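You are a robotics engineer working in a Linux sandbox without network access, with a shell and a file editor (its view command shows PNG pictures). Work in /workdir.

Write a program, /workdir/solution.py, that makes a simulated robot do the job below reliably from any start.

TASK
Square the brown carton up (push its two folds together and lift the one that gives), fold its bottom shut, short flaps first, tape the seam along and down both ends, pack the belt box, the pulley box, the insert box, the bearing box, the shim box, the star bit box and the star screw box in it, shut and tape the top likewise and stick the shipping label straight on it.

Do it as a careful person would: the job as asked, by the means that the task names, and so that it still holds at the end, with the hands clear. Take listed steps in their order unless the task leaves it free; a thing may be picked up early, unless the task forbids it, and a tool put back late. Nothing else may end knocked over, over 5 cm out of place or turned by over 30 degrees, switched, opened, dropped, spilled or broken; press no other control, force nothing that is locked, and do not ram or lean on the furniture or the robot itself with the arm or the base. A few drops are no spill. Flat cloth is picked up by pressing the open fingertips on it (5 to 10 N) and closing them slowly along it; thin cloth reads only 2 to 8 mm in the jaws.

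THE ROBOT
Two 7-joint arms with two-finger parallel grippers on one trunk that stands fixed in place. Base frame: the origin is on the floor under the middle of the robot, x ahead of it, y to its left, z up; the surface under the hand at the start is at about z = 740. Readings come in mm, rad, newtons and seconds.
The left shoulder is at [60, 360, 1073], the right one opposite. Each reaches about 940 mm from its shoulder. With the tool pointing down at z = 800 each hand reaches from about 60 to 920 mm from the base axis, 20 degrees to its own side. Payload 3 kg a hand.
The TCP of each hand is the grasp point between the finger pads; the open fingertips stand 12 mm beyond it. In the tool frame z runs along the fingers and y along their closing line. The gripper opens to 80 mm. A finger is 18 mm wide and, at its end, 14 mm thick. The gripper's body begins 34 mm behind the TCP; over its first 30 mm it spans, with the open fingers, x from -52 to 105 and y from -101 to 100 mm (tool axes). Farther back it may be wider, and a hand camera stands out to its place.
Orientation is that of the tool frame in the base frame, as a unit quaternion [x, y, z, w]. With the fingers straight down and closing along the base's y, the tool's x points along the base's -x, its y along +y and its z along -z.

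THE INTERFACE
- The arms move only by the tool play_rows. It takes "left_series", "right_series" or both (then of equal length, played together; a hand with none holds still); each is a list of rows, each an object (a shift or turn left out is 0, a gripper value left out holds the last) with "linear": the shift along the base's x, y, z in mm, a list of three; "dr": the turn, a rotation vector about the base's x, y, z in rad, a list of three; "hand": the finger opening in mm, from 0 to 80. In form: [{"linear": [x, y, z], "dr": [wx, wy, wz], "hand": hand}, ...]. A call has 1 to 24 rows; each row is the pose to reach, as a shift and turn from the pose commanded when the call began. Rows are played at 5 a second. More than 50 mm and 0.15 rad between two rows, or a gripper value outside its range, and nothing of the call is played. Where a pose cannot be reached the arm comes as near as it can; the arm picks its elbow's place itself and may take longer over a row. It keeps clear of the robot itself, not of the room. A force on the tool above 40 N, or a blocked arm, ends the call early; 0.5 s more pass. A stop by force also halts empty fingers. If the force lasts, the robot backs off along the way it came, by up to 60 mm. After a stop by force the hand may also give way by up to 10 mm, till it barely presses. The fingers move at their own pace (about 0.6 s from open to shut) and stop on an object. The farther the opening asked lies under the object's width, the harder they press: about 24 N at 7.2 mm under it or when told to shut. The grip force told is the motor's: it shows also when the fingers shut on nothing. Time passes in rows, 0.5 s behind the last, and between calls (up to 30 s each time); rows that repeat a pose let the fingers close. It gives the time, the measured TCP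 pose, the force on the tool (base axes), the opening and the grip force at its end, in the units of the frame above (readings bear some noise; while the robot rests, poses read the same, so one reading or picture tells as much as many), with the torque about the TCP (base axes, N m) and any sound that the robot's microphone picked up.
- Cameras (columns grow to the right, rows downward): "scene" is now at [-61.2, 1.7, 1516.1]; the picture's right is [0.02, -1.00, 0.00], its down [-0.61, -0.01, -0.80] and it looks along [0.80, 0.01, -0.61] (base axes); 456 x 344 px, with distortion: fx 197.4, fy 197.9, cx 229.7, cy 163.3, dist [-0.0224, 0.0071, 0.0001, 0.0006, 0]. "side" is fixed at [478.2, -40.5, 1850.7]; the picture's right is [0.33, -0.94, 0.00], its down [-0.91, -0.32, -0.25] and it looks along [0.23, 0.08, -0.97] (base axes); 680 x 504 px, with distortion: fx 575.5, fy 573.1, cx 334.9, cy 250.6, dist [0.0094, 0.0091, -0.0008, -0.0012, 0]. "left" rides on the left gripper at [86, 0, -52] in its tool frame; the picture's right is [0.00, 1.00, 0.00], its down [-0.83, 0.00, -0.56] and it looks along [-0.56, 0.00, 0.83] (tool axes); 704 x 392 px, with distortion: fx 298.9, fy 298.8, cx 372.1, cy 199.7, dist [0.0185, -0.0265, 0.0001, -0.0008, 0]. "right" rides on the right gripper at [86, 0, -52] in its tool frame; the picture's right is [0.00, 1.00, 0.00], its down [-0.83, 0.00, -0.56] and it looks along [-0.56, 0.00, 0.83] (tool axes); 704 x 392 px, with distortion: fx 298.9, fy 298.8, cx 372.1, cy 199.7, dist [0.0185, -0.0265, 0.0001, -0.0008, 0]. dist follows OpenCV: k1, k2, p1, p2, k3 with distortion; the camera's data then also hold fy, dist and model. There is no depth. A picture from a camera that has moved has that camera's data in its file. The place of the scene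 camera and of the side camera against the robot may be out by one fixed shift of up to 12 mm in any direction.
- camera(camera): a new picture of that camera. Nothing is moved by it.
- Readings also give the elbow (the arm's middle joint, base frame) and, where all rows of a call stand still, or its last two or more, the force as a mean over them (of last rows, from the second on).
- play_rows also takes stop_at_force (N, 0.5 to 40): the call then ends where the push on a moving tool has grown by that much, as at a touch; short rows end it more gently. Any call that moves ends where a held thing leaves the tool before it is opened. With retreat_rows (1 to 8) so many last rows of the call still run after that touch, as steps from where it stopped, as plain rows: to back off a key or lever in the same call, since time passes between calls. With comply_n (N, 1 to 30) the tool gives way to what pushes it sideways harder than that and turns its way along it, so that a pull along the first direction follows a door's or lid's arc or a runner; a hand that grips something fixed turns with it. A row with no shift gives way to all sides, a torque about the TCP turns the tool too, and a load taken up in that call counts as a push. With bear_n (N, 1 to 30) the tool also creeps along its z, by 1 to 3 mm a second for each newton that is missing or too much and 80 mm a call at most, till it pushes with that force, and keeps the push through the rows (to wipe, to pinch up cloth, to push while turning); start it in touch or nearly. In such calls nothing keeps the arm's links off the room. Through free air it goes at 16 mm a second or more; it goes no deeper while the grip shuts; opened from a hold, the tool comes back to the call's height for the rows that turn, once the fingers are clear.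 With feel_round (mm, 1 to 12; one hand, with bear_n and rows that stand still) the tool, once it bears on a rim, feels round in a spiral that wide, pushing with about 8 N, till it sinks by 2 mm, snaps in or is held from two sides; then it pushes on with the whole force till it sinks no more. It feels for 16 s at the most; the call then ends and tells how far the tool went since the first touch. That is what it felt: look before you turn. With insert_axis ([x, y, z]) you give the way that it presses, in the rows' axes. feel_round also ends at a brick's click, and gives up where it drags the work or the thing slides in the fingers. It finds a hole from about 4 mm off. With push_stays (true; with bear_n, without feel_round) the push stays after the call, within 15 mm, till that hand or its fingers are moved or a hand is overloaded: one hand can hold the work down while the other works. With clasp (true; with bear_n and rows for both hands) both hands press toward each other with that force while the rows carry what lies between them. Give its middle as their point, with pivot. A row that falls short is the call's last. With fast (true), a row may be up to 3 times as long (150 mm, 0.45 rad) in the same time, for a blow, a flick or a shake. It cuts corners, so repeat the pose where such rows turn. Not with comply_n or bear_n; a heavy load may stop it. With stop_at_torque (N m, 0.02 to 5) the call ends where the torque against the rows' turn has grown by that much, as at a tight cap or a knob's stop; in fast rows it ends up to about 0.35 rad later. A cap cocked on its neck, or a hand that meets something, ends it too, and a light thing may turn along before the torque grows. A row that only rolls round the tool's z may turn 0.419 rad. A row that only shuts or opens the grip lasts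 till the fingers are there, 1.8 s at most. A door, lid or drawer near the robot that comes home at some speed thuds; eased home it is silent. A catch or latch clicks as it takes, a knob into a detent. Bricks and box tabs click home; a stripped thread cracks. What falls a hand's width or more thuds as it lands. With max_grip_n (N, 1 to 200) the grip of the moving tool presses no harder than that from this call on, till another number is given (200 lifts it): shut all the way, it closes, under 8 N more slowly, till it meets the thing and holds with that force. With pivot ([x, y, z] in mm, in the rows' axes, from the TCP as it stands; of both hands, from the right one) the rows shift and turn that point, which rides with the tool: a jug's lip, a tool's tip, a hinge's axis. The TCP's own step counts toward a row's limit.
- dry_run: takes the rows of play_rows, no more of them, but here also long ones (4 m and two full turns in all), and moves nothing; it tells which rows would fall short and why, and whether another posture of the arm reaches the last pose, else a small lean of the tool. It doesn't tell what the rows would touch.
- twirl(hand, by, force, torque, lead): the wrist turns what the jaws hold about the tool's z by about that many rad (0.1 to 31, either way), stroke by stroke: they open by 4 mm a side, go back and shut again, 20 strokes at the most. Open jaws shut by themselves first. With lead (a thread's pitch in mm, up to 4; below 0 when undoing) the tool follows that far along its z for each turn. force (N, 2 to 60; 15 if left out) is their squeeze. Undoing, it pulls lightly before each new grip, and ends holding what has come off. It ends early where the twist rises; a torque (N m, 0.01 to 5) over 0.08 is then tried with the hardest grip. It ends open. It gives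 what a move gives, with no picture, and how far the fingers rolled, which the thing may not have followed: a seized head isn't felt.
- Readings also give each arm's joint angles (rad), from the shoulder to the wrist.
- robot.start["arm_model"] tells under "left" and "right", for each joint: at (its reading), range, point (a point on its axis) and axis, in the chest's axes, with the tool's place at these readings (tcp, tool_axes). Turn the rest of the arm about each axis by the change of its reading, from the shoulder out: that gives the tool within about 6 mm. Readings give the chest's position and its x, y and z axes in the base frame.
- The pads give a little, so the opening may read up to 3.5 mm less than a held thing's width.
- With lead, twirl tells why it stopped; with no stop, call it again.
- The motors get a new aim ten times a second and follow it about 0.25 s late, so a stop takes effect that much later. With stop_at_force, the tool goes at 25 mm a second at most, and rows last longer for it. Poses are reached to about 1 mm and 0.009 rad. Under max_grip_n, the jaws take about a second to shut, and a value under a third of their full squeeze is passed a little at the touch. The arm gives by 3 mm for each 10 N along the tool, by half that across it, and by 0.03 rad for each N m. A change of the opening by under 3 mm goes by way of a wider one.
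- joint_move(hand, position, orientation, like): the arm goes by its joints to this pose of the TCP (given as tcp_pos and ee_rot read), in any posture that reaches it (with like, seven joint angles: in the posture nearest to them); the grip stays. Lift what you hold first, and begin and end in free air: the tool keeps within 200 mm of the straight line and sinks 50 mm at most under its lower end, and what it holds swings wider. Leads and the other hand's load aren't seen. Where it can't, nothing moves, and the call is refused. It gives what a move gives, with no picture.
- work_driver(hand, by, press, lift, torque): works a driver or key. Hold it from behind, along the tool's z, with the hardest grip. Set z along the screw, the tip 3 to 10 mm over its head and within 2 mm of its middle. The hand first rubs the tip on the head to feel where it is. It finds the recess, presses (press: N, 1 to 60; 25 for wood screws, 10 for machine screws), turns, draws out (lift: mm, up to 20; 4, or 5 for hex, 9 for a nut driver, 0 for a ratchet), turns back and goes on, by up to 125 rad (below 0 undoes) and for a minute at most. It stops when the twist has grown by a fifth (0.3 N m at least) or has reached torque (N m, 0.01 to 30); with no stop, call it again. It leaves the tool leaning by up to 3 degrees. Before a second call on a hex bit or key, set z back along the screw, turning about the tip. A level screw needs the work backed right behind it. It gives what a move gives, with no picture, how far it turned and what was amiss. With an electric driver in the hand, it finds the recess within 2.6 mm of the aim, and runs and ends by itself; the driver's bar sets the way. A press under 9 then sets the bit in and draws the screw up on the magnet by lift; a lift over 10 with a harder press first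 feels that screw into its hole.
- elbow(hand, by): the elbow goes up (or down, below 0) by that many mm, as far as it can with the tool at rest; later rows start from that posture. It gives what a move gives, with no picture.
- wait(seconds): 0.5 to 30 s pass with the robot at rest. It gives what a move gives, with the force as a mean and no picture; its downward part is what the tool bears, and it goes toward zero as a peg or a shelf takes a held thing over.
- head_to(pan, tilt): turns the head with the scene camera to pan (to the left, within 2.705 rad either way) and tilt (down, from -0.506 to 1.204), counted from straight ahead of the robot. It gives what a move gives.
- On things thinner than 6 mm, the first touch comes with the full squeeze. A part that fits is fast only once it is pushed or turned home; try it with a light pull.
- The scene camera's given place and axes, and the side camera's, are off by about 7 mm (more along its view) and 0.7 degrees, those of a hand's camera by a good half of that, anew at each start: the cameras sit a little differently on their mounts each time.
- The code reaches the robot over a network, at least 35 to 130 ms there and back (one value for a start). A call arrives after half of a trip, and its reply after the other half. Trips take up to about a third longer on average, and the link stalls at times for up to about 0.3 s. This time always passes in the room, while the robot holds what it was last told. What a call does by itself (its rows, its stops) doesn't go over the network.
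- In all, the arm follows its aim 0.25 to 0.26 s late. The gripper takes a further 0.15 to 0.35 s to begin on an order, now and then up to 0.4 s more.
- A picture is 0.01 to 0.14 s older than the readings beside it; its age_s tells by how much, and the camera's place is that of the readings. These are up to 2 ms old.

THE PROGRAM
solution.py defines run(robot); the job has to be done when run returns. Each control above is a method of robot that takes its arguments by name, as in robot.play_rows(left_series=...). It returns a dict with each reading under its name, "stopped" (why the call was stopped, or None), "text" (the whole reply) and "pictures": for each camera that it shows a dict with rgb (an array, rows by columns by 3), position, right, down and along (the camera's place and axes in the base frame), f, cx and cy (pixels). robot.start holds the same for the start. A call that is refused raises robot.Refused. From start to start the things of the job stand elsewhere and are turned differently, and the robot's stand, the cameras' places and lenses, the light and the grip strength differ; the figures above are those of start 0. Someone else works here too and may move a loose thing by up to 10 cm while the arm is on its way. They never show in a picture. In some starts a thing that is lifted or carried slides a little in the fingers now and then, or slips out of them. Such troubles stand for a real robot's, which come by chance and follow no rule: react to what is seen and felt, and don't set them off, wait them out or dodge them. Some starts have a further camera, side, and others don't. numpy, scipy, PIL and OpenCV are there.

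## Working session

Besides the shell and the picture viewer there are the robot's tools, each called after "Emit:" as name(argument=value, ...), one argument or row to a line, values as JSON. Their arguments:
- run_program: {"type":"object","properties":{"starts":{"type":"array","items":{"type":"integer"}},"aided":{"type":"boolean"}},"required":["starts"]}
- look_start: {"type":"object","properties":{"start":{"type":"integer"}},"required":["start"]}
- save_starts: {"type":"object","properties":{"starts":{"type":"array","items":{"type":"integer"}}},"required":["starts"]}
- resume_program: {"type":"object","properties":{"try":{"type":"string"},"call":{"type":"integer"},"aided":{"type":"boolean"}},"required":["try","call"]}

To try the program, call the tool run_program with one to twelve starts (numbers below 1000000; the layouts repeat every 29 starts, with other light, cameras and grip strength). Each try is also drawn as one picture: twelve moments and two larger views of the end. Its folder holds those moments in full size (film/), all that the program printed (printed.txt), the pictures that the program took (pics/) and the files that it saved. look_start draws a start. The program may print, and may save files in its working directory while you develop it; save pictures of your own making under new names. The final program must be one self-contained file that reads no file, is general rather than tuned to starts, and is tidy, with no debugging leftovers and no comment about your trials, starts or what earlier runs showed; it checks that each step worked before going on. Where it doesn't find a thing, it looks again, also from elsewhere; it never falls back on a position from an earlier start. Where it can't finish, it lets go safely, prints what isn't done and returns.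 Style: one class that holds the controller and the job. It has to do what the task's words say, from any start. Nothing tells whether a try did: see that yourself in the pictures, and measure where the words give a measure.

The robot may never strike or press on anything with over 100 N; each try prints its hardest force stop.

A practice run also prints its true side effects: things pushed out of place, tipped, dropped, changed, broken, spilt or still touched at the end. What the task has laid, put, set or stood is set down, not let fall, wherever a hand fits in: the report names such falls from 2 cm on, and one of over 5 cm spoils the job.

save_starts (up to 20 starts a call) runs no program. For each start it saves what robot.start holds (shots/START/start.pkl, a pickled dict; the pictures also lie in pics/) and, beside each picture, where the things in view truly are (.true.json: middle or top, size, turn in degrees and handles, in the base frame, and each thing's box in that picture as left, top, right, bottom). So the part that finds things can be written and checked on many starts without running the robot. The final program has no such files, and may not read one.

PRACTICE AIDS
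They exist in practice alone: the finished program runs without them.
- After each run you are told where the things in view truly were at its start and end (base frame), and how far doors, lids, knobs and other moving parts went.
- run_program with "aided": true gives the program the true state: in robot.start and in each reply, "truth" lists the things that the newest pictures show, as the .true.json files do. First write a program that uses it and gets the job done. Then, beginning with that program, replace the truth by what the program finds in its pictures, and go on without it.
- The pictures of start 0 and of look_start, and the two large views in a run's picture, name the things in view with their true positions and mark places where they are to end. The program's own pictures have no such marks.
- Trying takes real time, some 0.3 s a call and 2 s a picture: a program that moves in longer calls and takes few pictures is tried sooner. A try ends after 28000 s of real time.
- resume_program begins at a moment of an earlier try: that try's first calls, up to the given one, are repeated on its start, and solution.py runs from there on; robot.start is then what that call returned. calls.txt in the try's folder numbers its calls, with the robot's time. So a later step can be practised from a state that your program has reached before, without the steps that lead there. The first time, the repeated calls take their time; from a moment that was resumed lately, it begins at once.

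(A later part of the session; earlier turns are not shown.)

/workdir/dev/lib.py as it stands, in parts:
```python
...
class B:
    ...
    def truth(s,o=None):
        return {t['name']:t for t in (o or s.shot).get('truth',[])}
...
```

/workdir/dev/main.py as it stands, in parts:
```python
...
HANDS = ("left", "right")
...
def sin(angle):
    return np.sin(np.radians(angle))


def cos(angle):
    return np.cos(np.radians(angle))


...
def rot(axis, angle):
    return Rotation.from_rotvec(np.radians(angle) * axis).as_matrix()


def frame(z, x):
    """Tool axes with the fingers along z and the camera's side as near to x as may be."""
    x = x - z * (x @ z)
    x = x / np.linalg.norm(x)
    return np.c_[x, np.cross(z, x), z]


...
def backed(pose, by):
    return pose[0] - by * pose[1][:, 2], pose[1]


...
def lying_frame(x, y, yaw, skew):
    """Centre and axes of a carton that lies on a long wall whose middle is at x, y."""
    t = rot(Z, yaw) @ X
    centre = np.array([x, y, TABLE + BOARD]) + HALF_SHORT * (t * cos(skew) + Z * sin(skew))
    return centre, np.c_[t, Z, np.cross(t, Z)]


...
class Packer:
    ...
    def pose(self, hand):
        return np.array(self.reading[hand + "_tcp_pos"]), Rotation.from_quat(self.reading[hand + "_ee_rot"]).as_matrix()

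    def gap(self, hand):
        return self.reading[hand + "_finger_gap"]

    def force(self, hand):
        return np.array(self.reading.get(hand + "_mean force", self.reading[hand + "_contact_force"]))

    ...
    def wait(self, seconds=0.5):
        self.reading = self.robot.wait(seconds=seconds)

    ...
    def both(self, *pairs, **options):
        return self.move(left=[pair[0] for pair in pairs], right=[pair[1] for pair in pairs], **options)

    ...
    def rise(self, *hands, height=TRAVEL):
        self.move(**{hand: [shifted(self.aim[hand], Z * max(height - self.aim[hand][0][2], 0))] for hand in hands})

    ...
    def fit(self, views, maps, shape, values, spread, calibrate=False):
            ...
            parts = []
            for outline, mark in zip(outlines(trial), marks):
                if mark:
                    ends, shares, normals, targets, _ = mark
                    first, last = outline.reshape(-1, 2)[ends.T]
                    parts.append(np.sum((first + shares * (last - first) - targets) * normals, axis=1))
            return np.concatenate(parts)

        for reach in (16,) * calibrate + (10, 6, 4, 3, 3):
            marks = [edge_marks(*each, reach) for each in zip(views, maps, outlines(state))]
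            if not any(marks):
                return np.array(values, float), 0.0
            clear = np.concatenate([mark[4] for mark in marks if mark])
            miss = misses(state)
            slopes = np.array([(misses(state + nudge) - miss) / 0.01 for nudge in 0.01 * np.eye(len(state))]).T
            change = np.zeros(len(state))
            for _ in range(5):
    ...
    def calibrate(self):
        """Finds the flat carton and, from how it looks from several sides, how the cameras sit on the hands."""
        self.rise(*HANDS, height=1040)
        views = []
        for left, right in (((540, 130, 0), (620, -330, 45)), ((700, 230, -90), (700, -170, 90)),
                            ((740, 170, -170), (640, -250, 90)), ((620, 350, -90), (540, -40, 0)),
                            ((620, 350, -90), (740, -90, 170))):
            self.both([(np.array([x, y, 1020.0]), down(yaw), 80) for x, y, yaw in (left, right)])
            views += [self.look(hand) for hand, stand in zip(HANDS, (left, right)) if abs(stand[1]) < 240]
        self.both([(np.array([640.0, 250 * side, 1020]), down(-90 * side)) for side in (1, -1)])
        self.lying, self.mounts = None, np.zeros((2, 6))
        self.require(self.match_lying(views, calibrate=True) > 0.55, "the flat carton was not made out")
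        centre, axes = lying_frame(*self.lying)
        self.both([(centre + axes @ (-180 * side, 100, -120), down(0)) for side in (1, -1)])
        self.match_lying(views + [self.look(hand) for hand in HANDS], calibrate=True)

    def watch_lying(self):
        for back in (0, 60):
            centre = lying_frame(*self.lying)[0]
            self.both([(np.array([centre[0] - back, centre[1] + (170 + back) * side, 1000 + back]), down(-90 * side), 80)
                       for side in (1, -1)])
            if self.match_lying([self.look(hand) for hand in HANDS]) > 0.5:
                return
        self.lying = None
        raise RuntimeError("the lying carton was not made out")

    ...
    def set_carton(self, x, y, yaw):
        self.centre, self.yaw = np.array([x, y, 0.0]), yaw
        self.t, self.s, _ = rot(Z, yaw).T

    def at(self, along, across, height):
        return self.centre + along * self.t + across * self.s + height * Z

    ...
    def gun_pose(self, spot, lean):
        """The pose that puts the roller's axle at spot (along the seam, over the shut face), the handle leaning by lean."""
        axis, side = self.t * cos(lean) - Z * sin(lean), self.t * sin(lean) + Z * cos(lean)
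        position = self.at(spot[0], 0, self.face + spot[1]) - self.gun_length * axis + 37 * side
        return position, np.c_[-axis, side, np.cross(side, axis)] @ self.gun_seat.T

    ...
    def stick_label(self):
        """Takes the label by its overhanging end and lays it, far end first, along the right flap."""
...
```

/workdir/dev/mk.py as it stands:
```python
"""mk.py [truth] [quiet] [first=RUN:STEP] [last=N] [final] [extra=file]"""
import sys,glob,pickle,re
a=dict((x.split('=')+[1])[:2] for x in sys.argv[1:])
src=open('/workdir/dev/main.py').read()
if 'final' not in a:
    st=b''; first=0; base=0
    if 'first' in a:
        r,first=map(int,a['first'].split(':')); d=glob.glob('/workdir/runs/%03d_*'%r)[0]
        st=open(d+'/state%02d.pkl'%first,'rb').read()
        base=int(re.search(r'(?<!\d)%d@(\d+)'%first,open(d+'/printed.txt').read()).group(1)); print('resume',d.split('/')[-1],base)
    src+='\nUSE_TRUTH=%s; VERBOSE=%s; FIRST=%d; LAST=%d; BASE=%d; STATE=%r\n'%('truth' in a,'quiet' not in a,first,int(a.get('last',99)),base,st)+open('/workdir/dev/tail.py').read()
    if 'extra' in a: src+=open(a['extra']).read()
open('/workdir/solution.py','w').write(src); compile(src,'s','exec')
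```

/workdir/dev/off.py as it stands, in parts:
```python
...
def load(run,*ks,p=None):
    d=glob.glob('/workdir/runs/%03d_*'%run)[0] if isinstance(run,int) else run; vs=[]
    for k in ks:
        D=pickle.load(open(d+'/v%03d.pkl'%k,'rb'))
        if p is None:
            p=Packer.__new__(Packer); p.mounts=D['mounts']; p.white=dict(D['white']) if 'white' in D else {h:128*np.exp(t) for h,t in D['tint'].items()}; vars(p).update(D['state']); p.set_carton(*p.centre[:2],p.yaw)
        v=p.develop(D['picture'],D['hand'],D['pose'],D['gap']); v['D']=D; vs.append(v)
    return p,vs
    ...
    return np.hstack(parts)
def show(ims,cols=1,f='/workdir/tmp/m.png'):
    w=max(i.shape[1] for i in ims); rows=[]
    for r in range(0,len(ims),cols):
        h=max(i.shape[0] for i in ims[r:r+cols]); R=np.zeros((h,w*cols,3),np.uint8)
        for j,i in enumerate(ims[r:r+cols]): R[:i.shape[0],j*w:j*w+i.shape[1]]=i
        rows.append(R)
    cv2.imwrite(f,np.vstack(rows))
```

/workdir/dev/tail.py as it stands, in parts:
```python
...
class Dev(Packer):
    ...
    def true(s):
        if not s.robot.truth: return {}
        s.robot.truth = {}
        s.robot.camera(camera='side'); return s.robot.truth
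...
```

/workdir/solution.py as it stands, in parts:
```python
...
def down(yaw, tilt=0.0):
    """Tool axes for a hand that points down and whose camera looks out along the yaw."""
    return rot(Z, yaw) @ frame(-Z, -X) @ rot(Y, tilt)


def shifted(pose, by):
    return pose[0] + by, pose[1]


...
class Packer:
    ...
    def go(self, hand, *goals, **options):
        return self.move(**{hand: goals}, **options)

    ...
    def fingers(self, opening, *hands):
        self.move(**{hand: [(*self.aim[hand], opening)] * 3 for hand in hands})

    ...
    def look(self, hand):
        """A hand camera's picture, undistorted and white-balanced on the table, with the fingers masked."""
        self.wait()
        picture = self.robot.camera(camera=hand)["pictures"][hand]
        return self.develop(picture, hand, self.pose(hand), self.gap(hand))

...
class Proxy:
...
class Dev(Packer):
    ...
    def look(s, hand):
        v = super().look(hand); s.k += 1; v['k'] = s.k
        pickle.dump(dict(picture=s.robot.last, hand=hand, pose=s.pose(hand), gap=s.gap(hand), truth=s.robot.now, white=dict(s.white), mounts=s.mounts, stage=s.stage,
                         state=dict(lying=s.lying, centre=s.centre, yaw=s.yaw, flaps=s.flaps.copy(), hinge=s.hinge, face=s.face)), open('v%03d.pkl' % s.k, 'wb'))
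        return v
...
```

View /workdir/runs/077_start4/film.png

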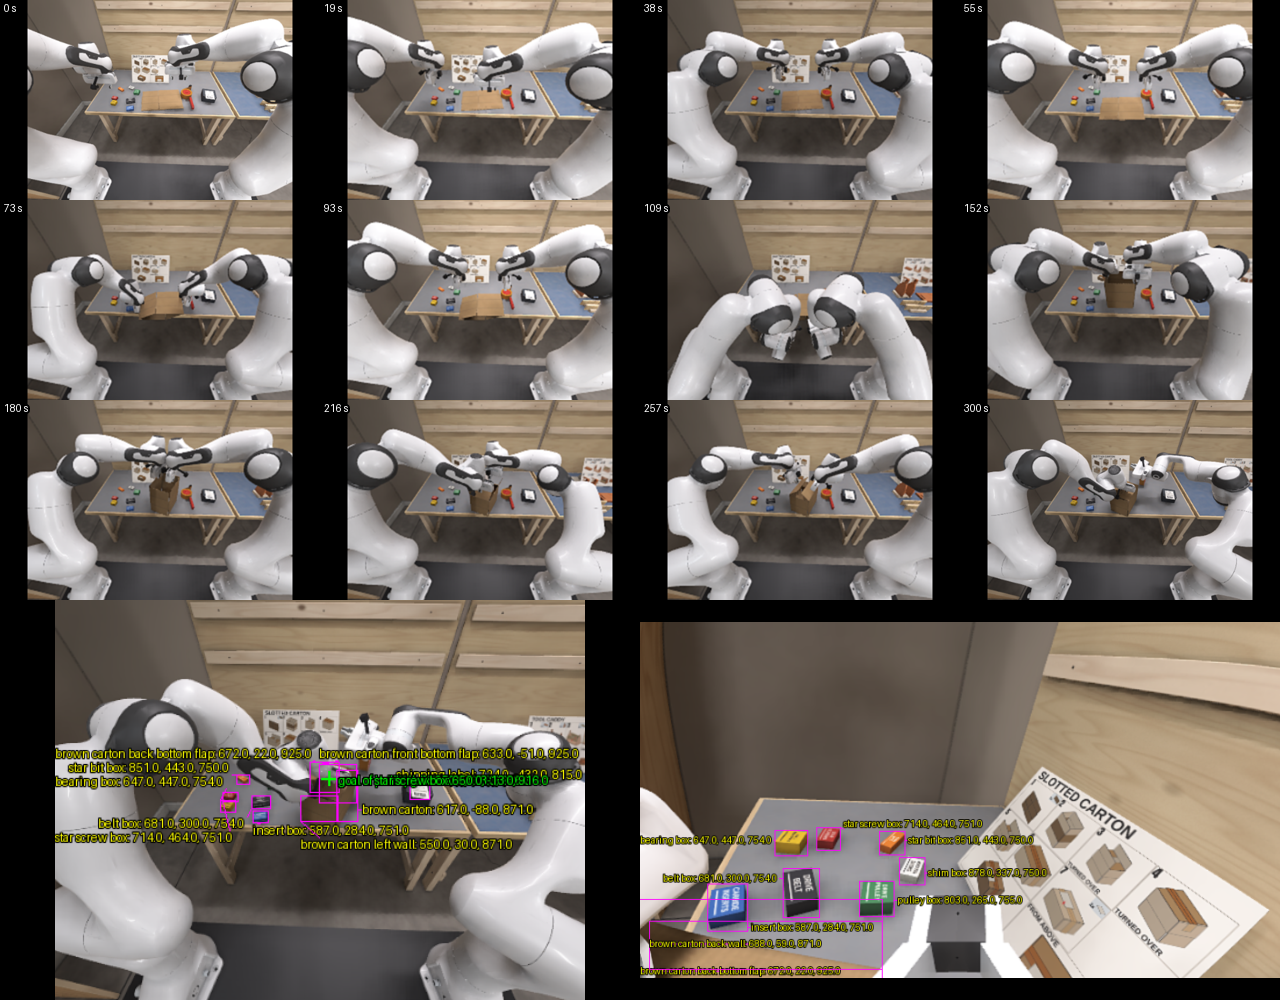

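```bash
cd /workdir && tail -5 runs/077_start4/calls.txt | cut -c1-300; cat > dev/x3.py <<'E'

def run(robot):
    p = Dev(Proxy(robot)); vars(p).update(pickle.loads(STATE)); p.attempt = 0; p.stage=4
    p.robot.camera(camera='side'); print(p.robot.truth.get('red tape gun'))
    try:
        p.fingers(70,'right')
    except Exception as e: print(repr(e))
    p.robot.camera(camera='side')
    p.go('left', shifted(p.aim['left'], (0, 40, 60)), shifted(p.aim['left'], (0, 180, 160)))
    p.go('right', (np.array([720.,-200,1100]),down(45,15)))
    p.look('right'); print(p.robot.truth.get('red tape gun'))
    p.robot.camera(camera='side'); print(p.robot.truth.get('red tape gun'))
E
python3 dev/mk.py first=77:4 extra=dev/x3.py; sed -i 's/^    p = Dev(Proxy(robot)); vars/    p = Dev(Proxy(robot)); vars/' solution.py; ls runs/ | tail -5; cat dev/mk.py | sed -n 8p
```

```text
153 293.4 s play_rows
154 294.3 s play_rows
155 295.5 s play_rows
156 298.8 s play_rows
157 299.6 s play_rows
076_start4
077_start1
077_start2
077_start3
077_start4
        r,first=map(int,a['first'].split(':')); d=glob.glob('/workdir/runs/%03d_*'%r)[0]Traceback (most recent call last):
  File "/workdir/dev/mk.py", line 9, in <module>
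    st=open(d+'/state%02d.pkl'%first,'rb').read()
       ~~~~^^^^^^^^^^^^^^^^^^^^^^^^^^^^^^^
FileNotFoundError: [Errno 2] No such file or directory: '/workdir/runs/077_start2/state04.pkl'
```

Emit:
resume_program(
  try="077_start4",
  call=156,
  aided=true,
)

```text
start 4: the program ran to its end; ended at 378 s after 61 calls; force stops 0; side effects: none; picture: runs/078_start4/film.png
truly, at the start (base frame, mm): brown carton middle [711.0, 90.0, 742.0], turned -84.0 degrees; belt box middle [681.0, 300.0, 754.0], turned -77.0 degrees; brown carton inside top [667.0, 86.0, 823.0], turned -84.0 degrees; pulley box middle [803.0, 265.0, 755.0], turned -97.0 degrees; insert box middle [587.0, 284.0, 751.0], turned -77.0 degrees; bearing box middle [647.0, 447.0, 754.0], turned -102.0 degrees; shim box middle [878.0, 337.0, 750.0], turned -116.0 degrees; star bit box middle [851.0, 443.0, 750.0], turned -126.0 degrees; star screw box middle [714.0, 464.0, 751.0], turned -103.0 degrees; shipping label middle [724.0, -432.0, 815.0], turned -100.0 degrees; brown carton back bottom flap middle [636.0, -78.0, 751.0], turned to 0.0 degrees (shut 90.0, open 0.0); brown carton back wall middle [727.0, -69.0, 751.0], turned to 178.0 degrees (shut 90.0, open 0.0); red tape gun middle [744.0, -241.0, 769.0], turned 2.0 degrees; brown carton front bottom flap middle [620.0, 81.0, 742.0], turned to 0.0 degrees (shut 90.0, open 0.0); brown carton back top flap middle [818.0, -60.0, 751.0], turned to 0.0 degrees (shut 90.0, open 0.0); brown carton left bottom flap middle [621.0, 111.0, 748.0], turned to 0.0 degrees (shut 90.0, open 0.0)
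truly, at the end (base frame, mm): brown carton middle [613.0, -87.0, 871.0], turned -24.0 degrees; belt box middle [681.0, 300.0, 754.0], turned -77.0 degrees; brown carton inside top [646.0, -12.0, 916.0], turned -24.0 degrees; pulley box middle [803.0, 265.0, 755.0], turned -97.0 degrees; insert box middle [587.0, 284.0, 751.0], turned -77.0 degrees; bearing box middle [647.0, 447.0, 754.0], turned -102.0 degrees; shim box middle [878.0, 337.0, 750.0], turned -116.0 degrees; star bit box middle [851.0, 443.0, 750.0], turned -126.0 degrees; star screw box middle [714.0, 464.0, 751.0], turned -103.0 degrees; shipping label middle [724.0, -432.0, 815.0], turned -100.0 degrees; brown carton front bottom flap middle [626.0, -58.0, 947.0], turned to 52.5 degrees (shut 90.0, open 0.0); brown carton back bottom flap middle [670.0, 31.0, 947.0], turned to 52.6 degrees (shut 90.0, open 0.0); brown carton right bottom flap middle [713.0, -41.0, 919.0], turned to 88.6 degrees (shut 90.0, open 0.0); brown carton back wall middle [683.0, 61.0, 871.0], turned to 91.7 degrees (shut 90.0, open 0.0); brown carton left bottom flap middle [583.0, 15.0, 919.0], turned to 88.6 degrees (shut 90.0, open 0.0); brown carton right wall middle [750.0, -59.0, 871.0], turned to 88.3 degrees (shut 90.0, open 0.0)
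truly, parts that move: brown carton back bottom flap turns from 90 (shut) to 0 (open) degrees: 0 at the start, -42.9 to 90.3 on the way, 52.6 at the end; brown carton back wall turns from 90 (shut) to 0 (open) degrees: 178 at the start, 45 to 178 on the way, 91.7 at the end; brown carton front bottom flap turns from 90 (shut) to 0 (open) degrees: 0 at the start, -42.8 to 90.3 on the way, 52.5 at the end; brown carton back top flap turns from 90 (shut) to 0 (open) degrees: 0 at the start, -1.2 to 8.4 on the way, 1.3 at the end; brown carton left bottom flap turns from 90 (shut) to 0 (open) degrees: 0 at the start, -6.6 to 95.8 on the way, 88.6 at the end; brown carton left wall turns from 90 (shut) to 0 (open) degrees: 2 at the start, 2 to 135 on the way, 88.3 at the end; brown carton left top flap turns from 90 (shut) to 0 (open) degrees: 0 at the start, -0.1 to 0 on the way, -0.1 at the end; brown carton front top flap turns from 90 (shut) to 0 (open) degrees: 0 at the start, -0.9 to 6.1 on the way, 0.9 at the end
0@0   #1 calibrate:523 ['stopped in row 1 (right hand): the held thing left the tool; the commanded pose is now the measured one']
FAIL opening the flat carton RuntimeError('stopped in row 1 (right hand): the held thing left the tool; the commanded pose is now the measured one') [('open_carton', 598), ('calibrate', 523), ('rise', 284), ('move', 229)] #1
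again 0@3 FAIL opening the flat carton RuntimeError('the flat carton was not made out') [('open_carton', 598), ('calibrate', 532)] #23
again 0@25 FAIL opening the flat carton RuntimeError('the lying carton was not made out') [('open_carton', 599), ('drag', 555)] #37
again 0@39 FAIL opening the flat carton RuntimeError('the flat carton was not made out') [('open_carton', 598), ('calibrate', 532)] #59
Stopped: the flat carton was not made out. Not done: opening the flat carton, squaring the carton up, the bottom's short flaps, the bottom's long flaps, the bottom's tape, turning the carton over, opening the top, packing the belt box, packing the pulley box, packing the insert box, packing the bearing box, packing the shim box, packing the star bit box, packing the star screw box, the top's short flaps, the top's long flaps, the top's tape, the label.
100@61
```

```bash
cd /workdir && python3 - <<'E'
s=open('dev/mk.py').read()
s=s.replace("r,first=map(int,a['first'].split(':')); d=glob.glob('/workdir/runs/%03d_*'%r)[0]","*r,first=map(int,a['first'].split(':')); d=glob.glob('/workdir/runs/%03d_start%s'%(r[0],r[1] if r[1:] else '*'))[0]")
s=s.replace("src=open(","open('/workdir/solution.py','w').write('def run(robot): pass\\n')\nsrc=open(",1)
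open('dev/mk.py','w').write(s)
s=open('dev/lg.py').read(); print(s)
import pickle,numpy as np,glob
from PIL import Image
ims=[]
for k in range(1,7):
    D=pickle.load(open('runs/078_start4/v%03d.pkl'%k,'rb')); ims.append(D['picture']['rgb']); print(D['truth'].get('red tape gun'))
Image.fromarray(np.vstack([np.hstack(ims[i:i+2]) for i in (0,2,4)]).astype('uint8')).save('tmp/m.png')
E
```

```text
import sys,glob,re
d=glob.glob('/workdir/runs/%03d_*'%int(sys.argv[1]))[0]; pat=sys.argv[2]; hand=sys.argv[3] if len(sys.argv)>3 else 'b'
for l in open(d+'/log.txt'):
    if re.search(pat,l):
        l=re.sub(r'\[ +','[',re.sub(r' +',' ',l.rstrip()))
        if '|' in l:
            a,b=l.split('|',1); i=a.index('[')
            l={'r':a[:i]+b,'l':a+(b[b.index("['"):] if "['" in b else ''),'b':l}[hand]
        print(l[:190])

None
None
None
None
None
None
```

View /workdir/tmp/m.png

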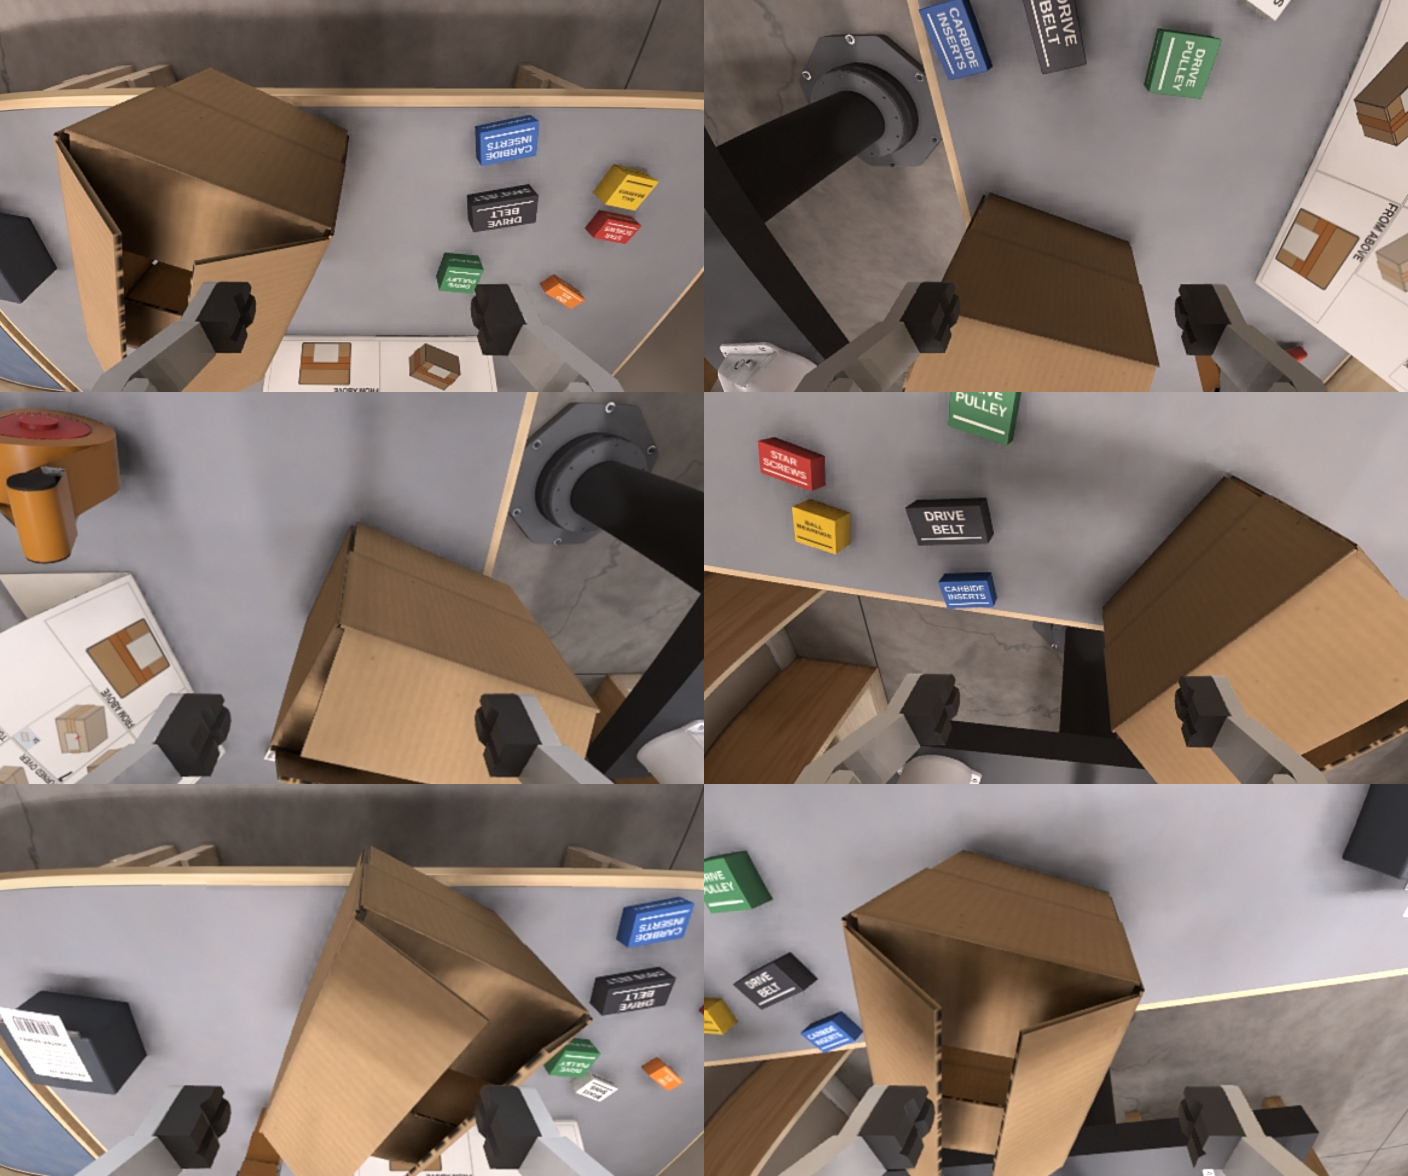

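```bash
cd /workdir && sed -i "s|d=glob.glob('/workdir/runs/%03d_\*'%int(sys.argv\[1\]))\[0\]|r=sys.argv[1].split(':'); d=glob.glob('/workdir/runs/%03d_start%s'%(int(r[0]),r[1] if r[1:] else '*'))[0]|" dev/lg.py && python3 dev/lg.py 77:4 '^15[4-7]|stand v24' b; cat > dev/x3.py <<'E'

def run(robot):
    p = Dev(Proxy(robot)); vars(p).update(pickle.loads(STATE)); p.attempt = 0; p.stage=4
    p.gun_seat = rot(Y,-10)
    a=p.aim['right']; goals=[p.gun_pose((165, 45), 86), p.gun_pose((142, -37), 77)]
    def show():
        k=p.true().get('red tape gun') if p.robot.truth else None
        print('t%.1f'%p.reading['t'],p.pose('right')[0],p.force('right'),p.force('left'),p.gap('right'),p.reading['right_gripper_force'],k and (k['centre'],k['yaw']))
    try:
        for g in goals:
            for sh in (0.25,0.5,0.75,1):
                R=Rotation.from_rotvec(sh*Rotation.from_matrix(g[1]@a[1].T).as_rotvec()).as_matrix()@a[1]
                p.go('right',(a[0]+sh*(g[0]-a[0]),R)); show()
            a=g
        for i in range(6):
            p.wait(5); show()
    except Exception as e: print(repr(e)); show()
    p.robot.camera(camera='side'); print(p.robot.truth.get('red tape gun'))
E
python3 dev/mk.py first=77:4:4 extra=dev/x3.py
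```

```text
 stand v24 [652.3 -15.3 -22.8] [112. 112. 61.8 57.8] err [3.3 -1.3 0.2] true [88.7 88.8 52.1 51.3] m0.79
154 press:280 t294 [627.2 -5.8 938.3] F[-0.8 1.2 14.7] g30.8 | [699.6 -269.5 1140.3] F[0.7 -0.1 -3.6] g21.8 Tz0.12
155 press:276 t296 [627.2 -5.8 938.3] F[-0.8 1.1 15. ] g30.8 | [699.6 -269.5 1140.3] F[0.1 -0. -4.1] g21.8 Tz0.07
156 start_tape:864 t299 [627.2 -6.2 941. ] F[0.1 0.6 6.2] g30.4 | [779.7 -69.8 1071.6] F[1. 0.1 -0.6] g0.2 Tz-0.00 ['heard: thud', 'stopped in row 9 (right hand): the held thing left the too
157 put_back:290 t300 [627.3 -6.3 943.5] F[-0.6 0.7 6.3] g31.0 | [779.6 -69.8 1071.6] F[0.5 -0.8 -0.2] g0.2 Tz-0.00 ['stopped in row 1 (right hand): the held thing left the tool; the command
resume 077_start4 133
```

Emit:
resume_program(
  try="077_start4",
  call=155,
  aided=true,
)

```text
start 4: the program ran to its end; ended at 297 s after 2 calls; force stops 0; side effects: pk carton back bottom is still touched; pk carton front bottom is still touched; pk gun is still touched; picture: runs/079_start4/film.png
truly, at the start (base frame, mm): brown carton middle [711.0, 90.0, 742.0], turned -84.0 degrees; belt box middle [681.0, 300.0, 754.0], turned -77.0 degrees; brown carton inside top [667.0, 86.0, 823.0], turned -84.0 degrees; pulley box middle [803.0, 265.0, 755.0], turned -97.0 degrees; insert box middle [587.0, 284.0, 751.0], turned -77.0 degrees; bearing box middle [647.0, 447.0, 754.0], turned -102.0 degrees; shim box middle [878.0, 337.0, 750.0], turned -116.0 degrees; star bit box middle [851.0, 443.0, 750.0], turned -126.0 degrees; star screw box middle [714.0, 464.0, 751.0], turned -103.0 degrees; shipping label middle [724.0, -432.0, 815.0], turned -100.0 degrees; brown carton back bottom flap middle [636.0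, -78.0, 751.0], turned to 0.0 degrees (shut 90.0, open 0.0); brown carton back wall middle [727.0, -69.0, 751.0], turned to 178.0 degrees (shut 90.0, open 0.0); red tape gun middle [744.0, -241.0, 769.0], turned 2.0 degrees; brown carton front bottom flap middle [620.0, 81.0, 742.0], turned to 0.0 degrees (shut 90.0, open 0.0); brown carton back top flap middle [818.0, -60.0, 751.0], turned to 0.0 degrees (shut 90.0, open 0.0); brown carton left bottom flap middle [621.0, 111.0, 748.0], turned to 0.0 degrees (shut 90.0, open 0.0)
truly, at the end (base frame, mm): brown carton middle [617.0, -88.0, 871.0], turned -23.0 degrees; belt box middle [681.0, 300.0, 754.0], turned -77.0 degrees; brown carton inside top [650.0, -13.0, 916.0], turned -23.0 degrees; pulley box middle [803.0, 265.0, 755.0], turned -97.0 degrees; insert box middle [587.0, 284.0, 751.0], turned -77.0 degrees; bearing box middle [647.0, 447.0, 754.0], turned -102.0 degrees; shim box middle [878.0, 337.0, 750.0], turned -116.0 degrees; star bit box middle [851.0, 443.0, 750.0], turned -126.0 degrees; star screw box middle [714.0, 464.0, 751.0], turned -103.0 degrees; shipping label middle [724.0, -432.0, 815.0], turned -100.0 degrees; brown carton front bottom flap middle [633.0, -51.0, 922.0], turned to 90.3 degrees (shut 90.0, open 0.0); brown carton left bottom flap middle [587.0, 12.0, 918.0], turned to 90.0 degrees (shut 90.0, open 0.0); brown carton back bottom flap middle [672.0, 22.0, 922.0], turned to 90.3 degrees (shut 90.0, open 0.0); red tape gun middle [749.0, -253.0, 1099.0], turned 141.0 degrees; brown carton right bottom flap middle [719.0, -41.0, 918.0], turned to 90.0 degrees (shut 90.0, open 0.0); brown carton left wall middle [550.0, 30.0, 871.0], turned to 87.7 degrees (shut 90.0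, open 0.0)
truly, parts that move: brown carton back bottom flap turns from 90 (shut) to 0 (open) degrees: 0 at the start, -42.9 to 90.3 on the way, 90.3 at the end; brown carton back wall turns from 90 (shut) to 0 (open) degrees: 178 at the start, 45 to 178 on the way, 92.3 at the end; brown carton front bottom flap turns from 90 (shut) to 0 (open) degrees: 0 at the start, -42.8 to 90.3 on the way, 90.3 at the end; brown carton back top flap turns from 90 (shut) to 0 (open) degrees: 0 at the start, -1.2 to 8.4 on the way, 8.3 at the end; brown carton left bottom flap turns from 90 (shut) to 0 (open) degrees: 0 at the start, -6.6 to 95.8 on the way, 90 at the end; brown carton left wall turns from 90 (shut) to 0 (open) degrees: 2 at the start, 2 to 135 on the way, 87.7 at the end; brown carton left top flap turns from 90 (shut) to 0 (open) degrees: 0 at the start, -0.1 to 0 on the way, -0.1 at the end; brown carton front top flap turns from 90 (shut) to 0 (open) degrees: 0 at the start, -0.9 to 6.1 on the way, 0 at the end
RuntimeError('the right hand did not reach its pose')
t297.3 [ 758.  -252.3 1140.5] [ 0.7  0.8 -3.8] [-4.2  0.9 15.5] 22.0 32.7 None
{'name': 'red tape gun', 'centre': [749.0, -253.0, 1099.0], 'size': [307.0, 125.0, 58.0], 'yaw': 141.0, 'tilt': 83, 'foot_top_z': [934.0, 1264.0], 'handles': [[780.0, -273.0, 1186.0]]}
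```

```bash
cd /workdir && sed -i 's/^    p.gun_seat = rot(Y,-10)/    p.gun_seat = rot(Y,-10); p.aim={h:p.pose(h) for h in HANDS}/' dev/x3.py && python3 dev/mk.py first=77:4:4 extra=dev/x3.py
```

```text
resume 077_start4 133
```

Emit:
resume_program(
  try="077_start4",
  call=155,
  aided=true,
)

```text
start 4: the program ran to its end; ended at 337 s after 15 calls; force stops 0; side effects: pk carton back bottom is still touched; pk carton front bottom is still touched; pk gun is still touched; picture: runs/080_start4/film.png
truly, at the start (base frame, mm): brown carton middle [711.0, 90.0, 742.0], turned -84.0 degrees; belt box middle [681.0, 300.0, 754.0], turned -77.0 degrees; brown carton inside top [667.0, 86.0, 823.0], turned -84.0 degrees; pulley box middle [803.0, 265.0, 755.0], turned -97.0 degrees; insert box middle [587.0, 284.0, 751.0], turned -77.0 degrees; bearing box middle [647.0, 447.0, 754.0], turned -102.0 degrees; shim box middle [878.0, 337.0, 750.0], turned -116.0 degrees; star bit box middle [851.0, 443.0, 750.0], turned -126.0 degrees; star screw box middle [714.0, 464.0, 751.0], turned -103.0 degrees; shipping label middle [724.0, -432.0, 815.0], turned -100.0 degrees; brown carton back bottom flap middle [636.0, -78.0, 751.0], turned to 0.0 degrees (shut 90.0, open 0.0); brown carton back wall middle [727.0, -69.0, 751.0], turned to 178.0 degrees (shut 90.0, open 0.0); red tape gun middle [744.0, -241.0, 769.0], turned 2.0 degrees; brown carton front bottom flap middle [620.0, 81.0, 742.0], turned to 0.0 degrees (shut 90.0, open 0.0); brown carton back top flap middle [818.0, -60.0, 751.0], turned to 0.0 degrees (shut 90.0, open 0.0); brown carton left bottom flap middle [621.0, 111.0, 748.0], turned to 0.0 degrees (shut 90.0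, open 0.0)
truly, at the end (base frame, mm): brown carton middle [618.0, -88.0, 871.0], turned -23.0 degrees; belt box middle [681.0, 300.0, 754.0], turned -77.0 degrees; brown carton inside top [650.0, -13.0, 916.0], turned -23.0 degrees; pulley box middle [803.0, 265.0, 755.0], turned -97.0 degrees; insert box middle [587.0, 284.0, 751.0], turned -77.0 degrees; bearing box middle [647.0, 447.0, 754.0], turned -102.0 degrees; shim box middle [878.0, 337.0, 750.0], turned -116.0 degrees; star bit box middle [851.0, 443.0, 750.0], turned -126.0 degrees; star screw box middle [714.0, 464.0, 751.0], turned -103.0 degrees; shipping label middle [724.0, -432.0, 815.0], turned -100.0 degrees; brown carton front bottom flap middle [634.0, -51.0, 922.0], turned to 90.3 degrees (shut 90.0, open 0.0); brown carton left bottom flap middle [587.0, 12.0, 918.0], turned to 90.0 degrees (shut 90.0, open 0.0); brown carton back bottom flap middle [672.0, 22.0, 922.0], turned to 90.3 degrees (shut 90.0, open 0.0); red tape gun middle [804.0, -82.0, 1038.0], turned -22.0 degrees; brown carton right bottom flap middle [719.0, -41.0, 918.0], turned to 90.0 degrees (shut 90.0, open 0.0); brown carton left wall middle [550.0, 30.0, 871.0], turned to 87.7 degrees (shut 90.0, open 0.0)
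truly, parts that move: brown carton back bottom flap turns from 90 (shut) to 0 (open) degrees: 0 at the start, 0 to 90.3 on the way, 90.3 at the end; brown carton back wall turns from 90 (shut) to 0 (open) degrees: 178 at the start, 178 to 178 on the way, 178 at the end; brown carton front bottom flap turns from 90 (shut) to 0 (open) degrees: 0 at the start, 0 to 90.3 on the way, 90.3 at the end; brown carton back top flap turns from 90 (shut) to 0 (open) degrees: 0 at the start, 0 to 0 on the way, 0 at the end; brown carton left bottom flap turns from 90 (shut) to 0 (open) degrees: 0 at the start, 0 to 90 on the way, 90 at the end; brown carton right bottom flap turns from 90 (shut) to 0 (open) degrees: 90 at the start, 90 to 90 on the way, 90 at the end; brown carton left wall turns from 90 (shut) to 0 (open) degrees: 87.7 at the start, 87.7 to 87.7 on the way, 87.7 at the end
t296.5 [ 732.9 -224.8 1142.6] [ 0.7 -0.1 -4. ] [-3.7  0.5 15.3] 22.0 32.7 None
t297.6 [ 764.7 -178.8 1146.2] [-0.1 -0.3 -4.2] [-3.1  0.4 14.8] 22.0 33.2 None
t298.7 [ 797.7 -133.4 1149.1] [-0.9  1.4 -4.8] [-1.5  1.  15.8] 22.0 32.9 None
t299.8 [ 830.   -88.5 1152.7] [ 0.7 -0.4 -4.2] [-1.6  1.2 15.5] 22.0 33.1 None
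t300.6 [ 817.5  -83.9 1131.9] [ 0.  -0.9 -3.8] [-1.4  1.9 15.4] 22.0 33.1 None
t301.5 [ 804.6  -78.6 1110.9] [-0.5 -0.3 -4.9] [-2.4  0.6 15.5] 22.0 33.3 None
t302.4 [ 792.9  -74.6 1092.7] [-0.8 -0.1 -3.8] [-1.3  0.3 15.5] 22.0 32.6 None
t303.4 [ 781.5  -69.5 1071.8] [ 0.1  0.  -4.2] [-1.2  0.4 14.8] 22.0 32.9 None
t309.0 [ 781.6  -69.7 1071.9] [-0.   0.  -4.2] [-0.8  0.6 15.2] 22.0 33.2 None
t314.6 [ 781.6  -69.7 1071.9] [-0.  -0.1 -4.2] [-0.9  0.6 15. ] 22.0 33.1 None
t320.2 [ 781.6  -69.7 1071.9] [ 0.1  0.  -4.1] [-0.8  0.5 15.1] 22.0 33.2 None
t325.8 [ 781.6  -69.7 1071.9] [ 0.1 -0.1 -4.2] [-0.9  0.6 15.1] 22.0 33.0 None
t331.4 [ 781.6  -69.7 1071.9] [ 0.   0.1 -4.1] [-0.6  0.5 15. ] 22.0 32.8 None
t337.1 [ 781.6  -69.7 1071.9] [ 0.1  0.1 -4.1] [-0.7  0.5 15.1] 22.0 32.8 None
{'name': 'red tape gun', 'centre': [804.0, -82.0, 1038.0], 'size': [307.0, 125.0, 58.0], 'yaw': -22.0, 'tilt': 90, 'foot_top_z': [874.0, 1202.0], 'handles': [[769.0, -67.0, 1125.0]]}
```

```bash
cd /workdir && cat > dev/x4.py <<'E'

def run(robot):
    p = Dev(Proxy(robot)); vars(p).update(pickle.loads(STATE)); p.attempt = 0; p.stage=17
    p.aim={h:p.pose(h) for h in HANDS}
    from PIL import Image
    ims=[]
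    def shot():
        ims.append(p.robot.camera(camera='right')['pictures']['right']['rgb']); ims.append(p.robot.camera(camera='left')['pictures']['left']['rgb'])
        k=p.robot.truth.get('shipping label'); print(k and ((np.array(k['centre'])-p.at(0,0,845))@rot(Z,p.yaw),k['size'],k.get('tilt')),p.gap('right'))
    def laying(dip, height):
        finger = p.t * cos(dip) - Z * sin(dip)
        return p.at(52 - np.sqrt(76 ** 2 - height ** 2), -38, p.face + 3 + height) - 33 * finger, frame(finger, -p.s)
    try:
        shot()
        p.go("right", *[laying(*stage) for stage in ((35, 54), (38, 45))], step=4, turn=3); shot()
        p.go("right", *[laying(*stage) for stage in ((45, 35), (52, 22), (60, 10), (65, 2))], step=4, turn=3); shot()
        p.fingers(16, "right"); shot()
        p.go("right", shifted(backed(p.aim["right"], 50), -15 * p.t), step=5); shot()
    except Exception as e: print(repr(e))
    Image.fromarray(np.vstack([np.hstack(ims[i:i+2]) for i in range(0,len(ims),2)]).astype('uint8')).resize((1056,294*len(ims)//2)).save('m.png')
E
python3 dev/mk.py first=77:1:17 extra=dev/x4.py; ls runs/077_start1/film
```

```text
resume 077_start1 518
00_0s.png
01_38s.png
02_76s.png
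03_104s.png
04_173s.png
05_246s.png
06_340s.png
07_474s.png
08_655s.png
09_771s.png
10_903s.png
11_1031s.png
```

View /workdir/runs/077_start1/film.png

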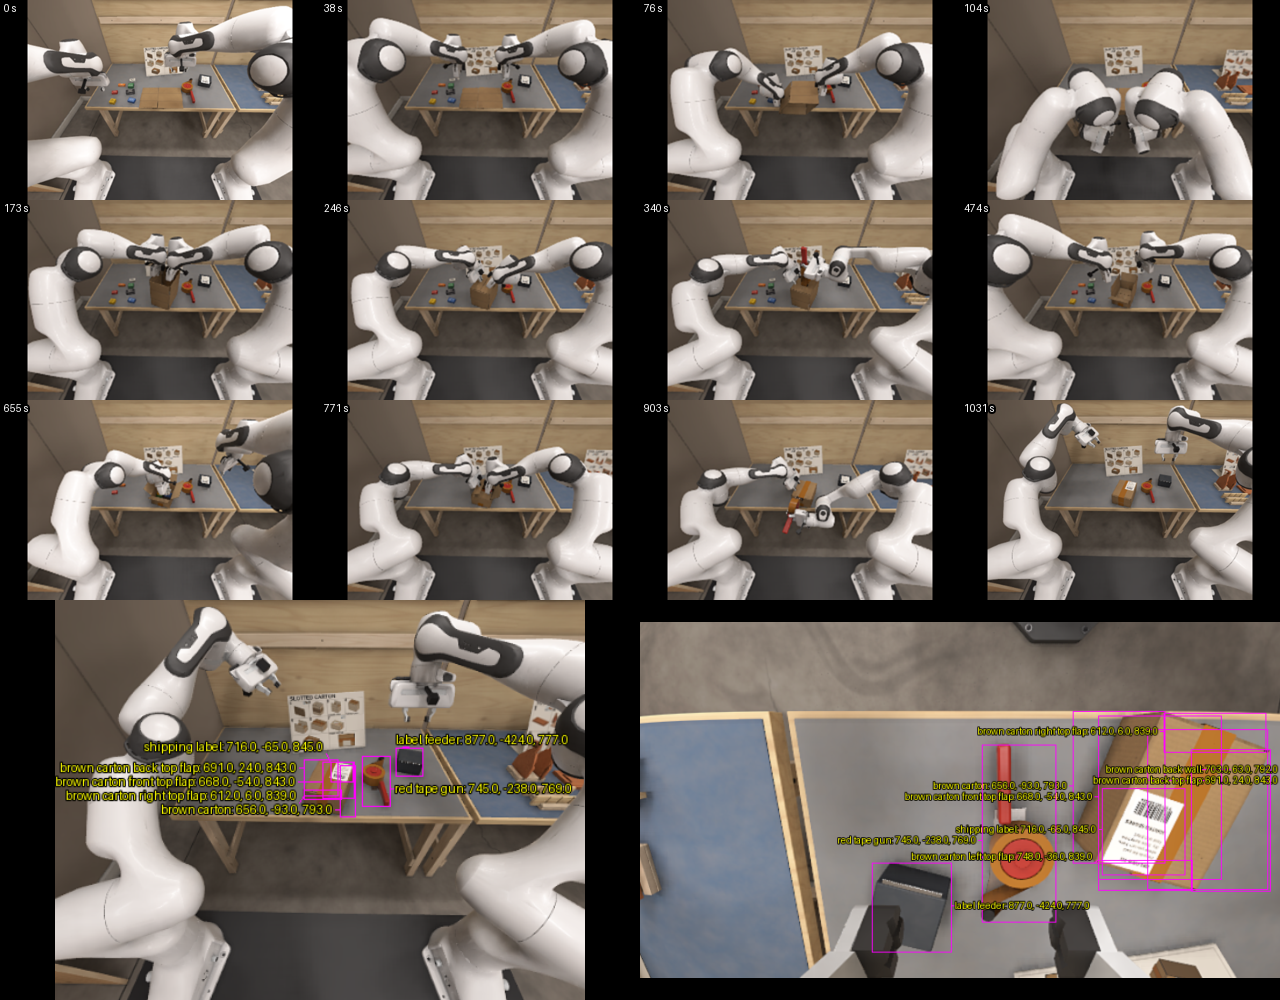

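```bash
cd /workdir && cat > dev/x4.py <<'E'

from PIL import Image
class Lab(Dev):
    ims=[]
    def shot(s):
        s.ims.append(s.robot.camera(camera='left')['pictures']['left']['rgb'][40:330,130:600]); 
        k=s.robot.truth.get('shipping label'); print(len(s.ims),k and ((np.array(k['centre'])-s.at(0,0,s.face))@rot(Z,s.yaw),k['size'],k.get('tilt')),s.gap('right'),s.force('right'))
    def go(s,hand,*g,**o):
        if hand=='left' and s.on: return False
        r=super().go(hand,*g,**o)
        if s.on and (s.pose('right')[0][1]>-150): s.shot()
        return r
    def press(s,hand,f):
        if hand=='right': raise KeyError
def run(robot):
    p = Lab(Proxy(robot)); p.stage=17; p.on=False
    p.calibrate(); c,a=lying_frame(*p.lying); w=c+a@(60,0,0)
    p.set_carton(w[0],w[1]+38,-10); p.face=752
    p.rise(*HANDS,height=1000)
    p.go('left',(p.at(-10,100,860),down(p.yaw-90,35),80)); p.on=True
    try: p.stick_label()
    except Exception as e: print(repr(e))
    ims=p.ims+[p.ims[0]*0]*(-len(p.ims)%3)
    Image.fromarray(np.vstack([np.hstack(ims[i:i+3]) for i in range(0,len(ims),3)]).astype('uint8')).save('m.png')
E
python3 - <<'E'
s=open('/workdir/dev/main.py').read()
a=s.index("        centre, axes = lying_frame(*self.lying)\n        self.both([(centre + axes @ (-180"); b=s.index("    def watch_lying")
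s=s[:a]+"\n"+s[b:]
s=s.replace("for reach in (16,) * calibrate + (10, 6, 4, 3, 3):","for reach in (10, 6, 4, 3, 3):")
open('/workdir/dev/main.py','w').write(s)
E
python3 dev/mk.py quiet extra=dev/x4.py
```

```text
(no output)
```

Emit:
run_program(
  starts=[1],
  aided=true,
)

```text
start 1: the program crashed; ended at 45 s after 29 calls; force stops 0; side effects: pk label is still touched; picture: runs/081_start1/film.png
truly, at the start (base frame, mm): brown carton middle [668.0, 97.0, 742.0], turned -91.0 degrees; belt box middle [726.0, 313.0, 754.0], turned -77.0 degrees; brown carton inside top [623.0, 98.0, 823.0], turned -91.0 degrees; pulley box middle [816.0, 326.0, 755.0], turned -87.0 degrees; insert box middle [619.0, 280.0, 751.0], turned -105.0 degrees; bearing box middle [601.0, 445.0, 754.0], turned -100.0 degrees; shim box middle [912.0, 330.0, 750.0], turned -75.0 degrees; star bit box middle [831.0, 425.0, 750.0], turned -91.0 degrees; star screw box middle [720.0, 464.0, 751.0], turned -80.0 degrees; shipping label middle [852.0, -417.0, 815.0], turned -106.0 degrees; brown carton back bottom flap middle [575.0, -62.0, 751.0], turned to 0.0 degrees (shut 90.0, open 0.0); brown carton back wall middle [666.0, -63.0, 751.0], turned to 178.0 degrees (shut 90.0, open 0.0); brown carton back top flap middle [758.0, -63.0, 751.0], turned to 0.0 degrees (shut 90.0, open 0.0); red tape gun middle [744.0, -241.0, 769.0], turned 2.0 degrees; brown carton front bottom flap middle [576.0, 98.0, 742.0], turned to 0.0 degrees (shut 90.0, open 0.0); brown carton left bottom flap middle [581.0, 128.0, 748.0], turned to 0.0 degrees (shut 90.0, open 0.0)
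truly, at the end (base frame, mm): belt box middle [726.0, 313.0, 754.0], turned -77.0 degrees; brown carton inside top [623.0, 98.0, 823.0], turned -91.0 degrees; pulley box middle [816.0, 326.0, 755.0], turned -87.0 degrees; insert box middle [619.0, 280.0, 751.0], turned -105.0 degrees; bearing box middle [601.0, 445.0, 754.0], turned -100.0 degrees; shim box middle [912.0, 330.0, 750.0], turned -75.0 degrees; star bit box middle [831.0, 425.0, 750.0], turned -91.0 degrees; star screw box middle [720.0, 464.0, 751.0], turned -80.0 degrees; shipping label middle [791.0, -399.0, 882.0], turned -106.0 degrees; brown carton left wall middle [668.0, 127.0, 748.0], turned to 2.0 degrees (shut 90.0, open 0.0); brown carton left top flap middle [755.0, 127.0, 748.0], turned to 0.0 degrees (shut 90.0, open 0.0); brown carton left bottom flap middle [581.0, 128.0, 748.0], turned to 0.0 degrees (shut 90.0, open 0.0); brown carton front top flap middle [759.0, 96.0, 742.0], turned to 0.0 degrees (shut 90.0, open 0.0); brown carton front bottom flap middle [576.0, 98.0, 742.0], turned to 0.0 degrees (shut 90.0, open 0.0); brown carton back wall middle [666.0, -63.0, 751.0], turned to 178.0 degrees (shut 90.0, open 0.0); label feeder middle [877.0, -424.0, 777.0], turned -106.0 degrees
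truly, parts that move: brown carton back bottom flap turns from 90 (shut) to 0 (open) degrees: 0 at the start, 0 to 0 on the way, 0 at the end; brown carton back wall turns from 90 (shut) to 0 (open) degrees: 178 at the start, 178 to 178 on the way, 178 at the end; brown carton back top flap turns from 90 (shut) to 0 (open) degrees: 0 at the start, 0 to 0 on the way, 0 at the end; brown carton front bottom flap turns from 90 (shut) to 0 (open) degrees: 0 at the start, 0 to 0 on the way, 0 at the end; brown carton left bottom flap turns from 90 (shut) to 0 (open) degrees: 0 at the start, 0 to 0 on the way, 0 at the end; brown carton left wall turns from 90 (shut) to 0 (open) degrees: 2 at the start, 2 to 2 on the way, 2 at the end; brown carton left top flap turns from 90 (shut) to 0 (open) degrees: 0 at the start, 0 to 0 on the way, 0 at the end; brown carton right wall turns from 90 (shut) to 0 (open) degrees: 2 at the start, 2 to 2 on the way, 2 at the end
RuntimeError('the label is not in the fingers')
Traceback (most recent call last):
  File "solution.py", line 1221, in run
    ims=p.ims+[p.ims[0]*0]*(-len(p.ims)%3)
               ~~~~~^^^
IndexError: list index out of range
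```

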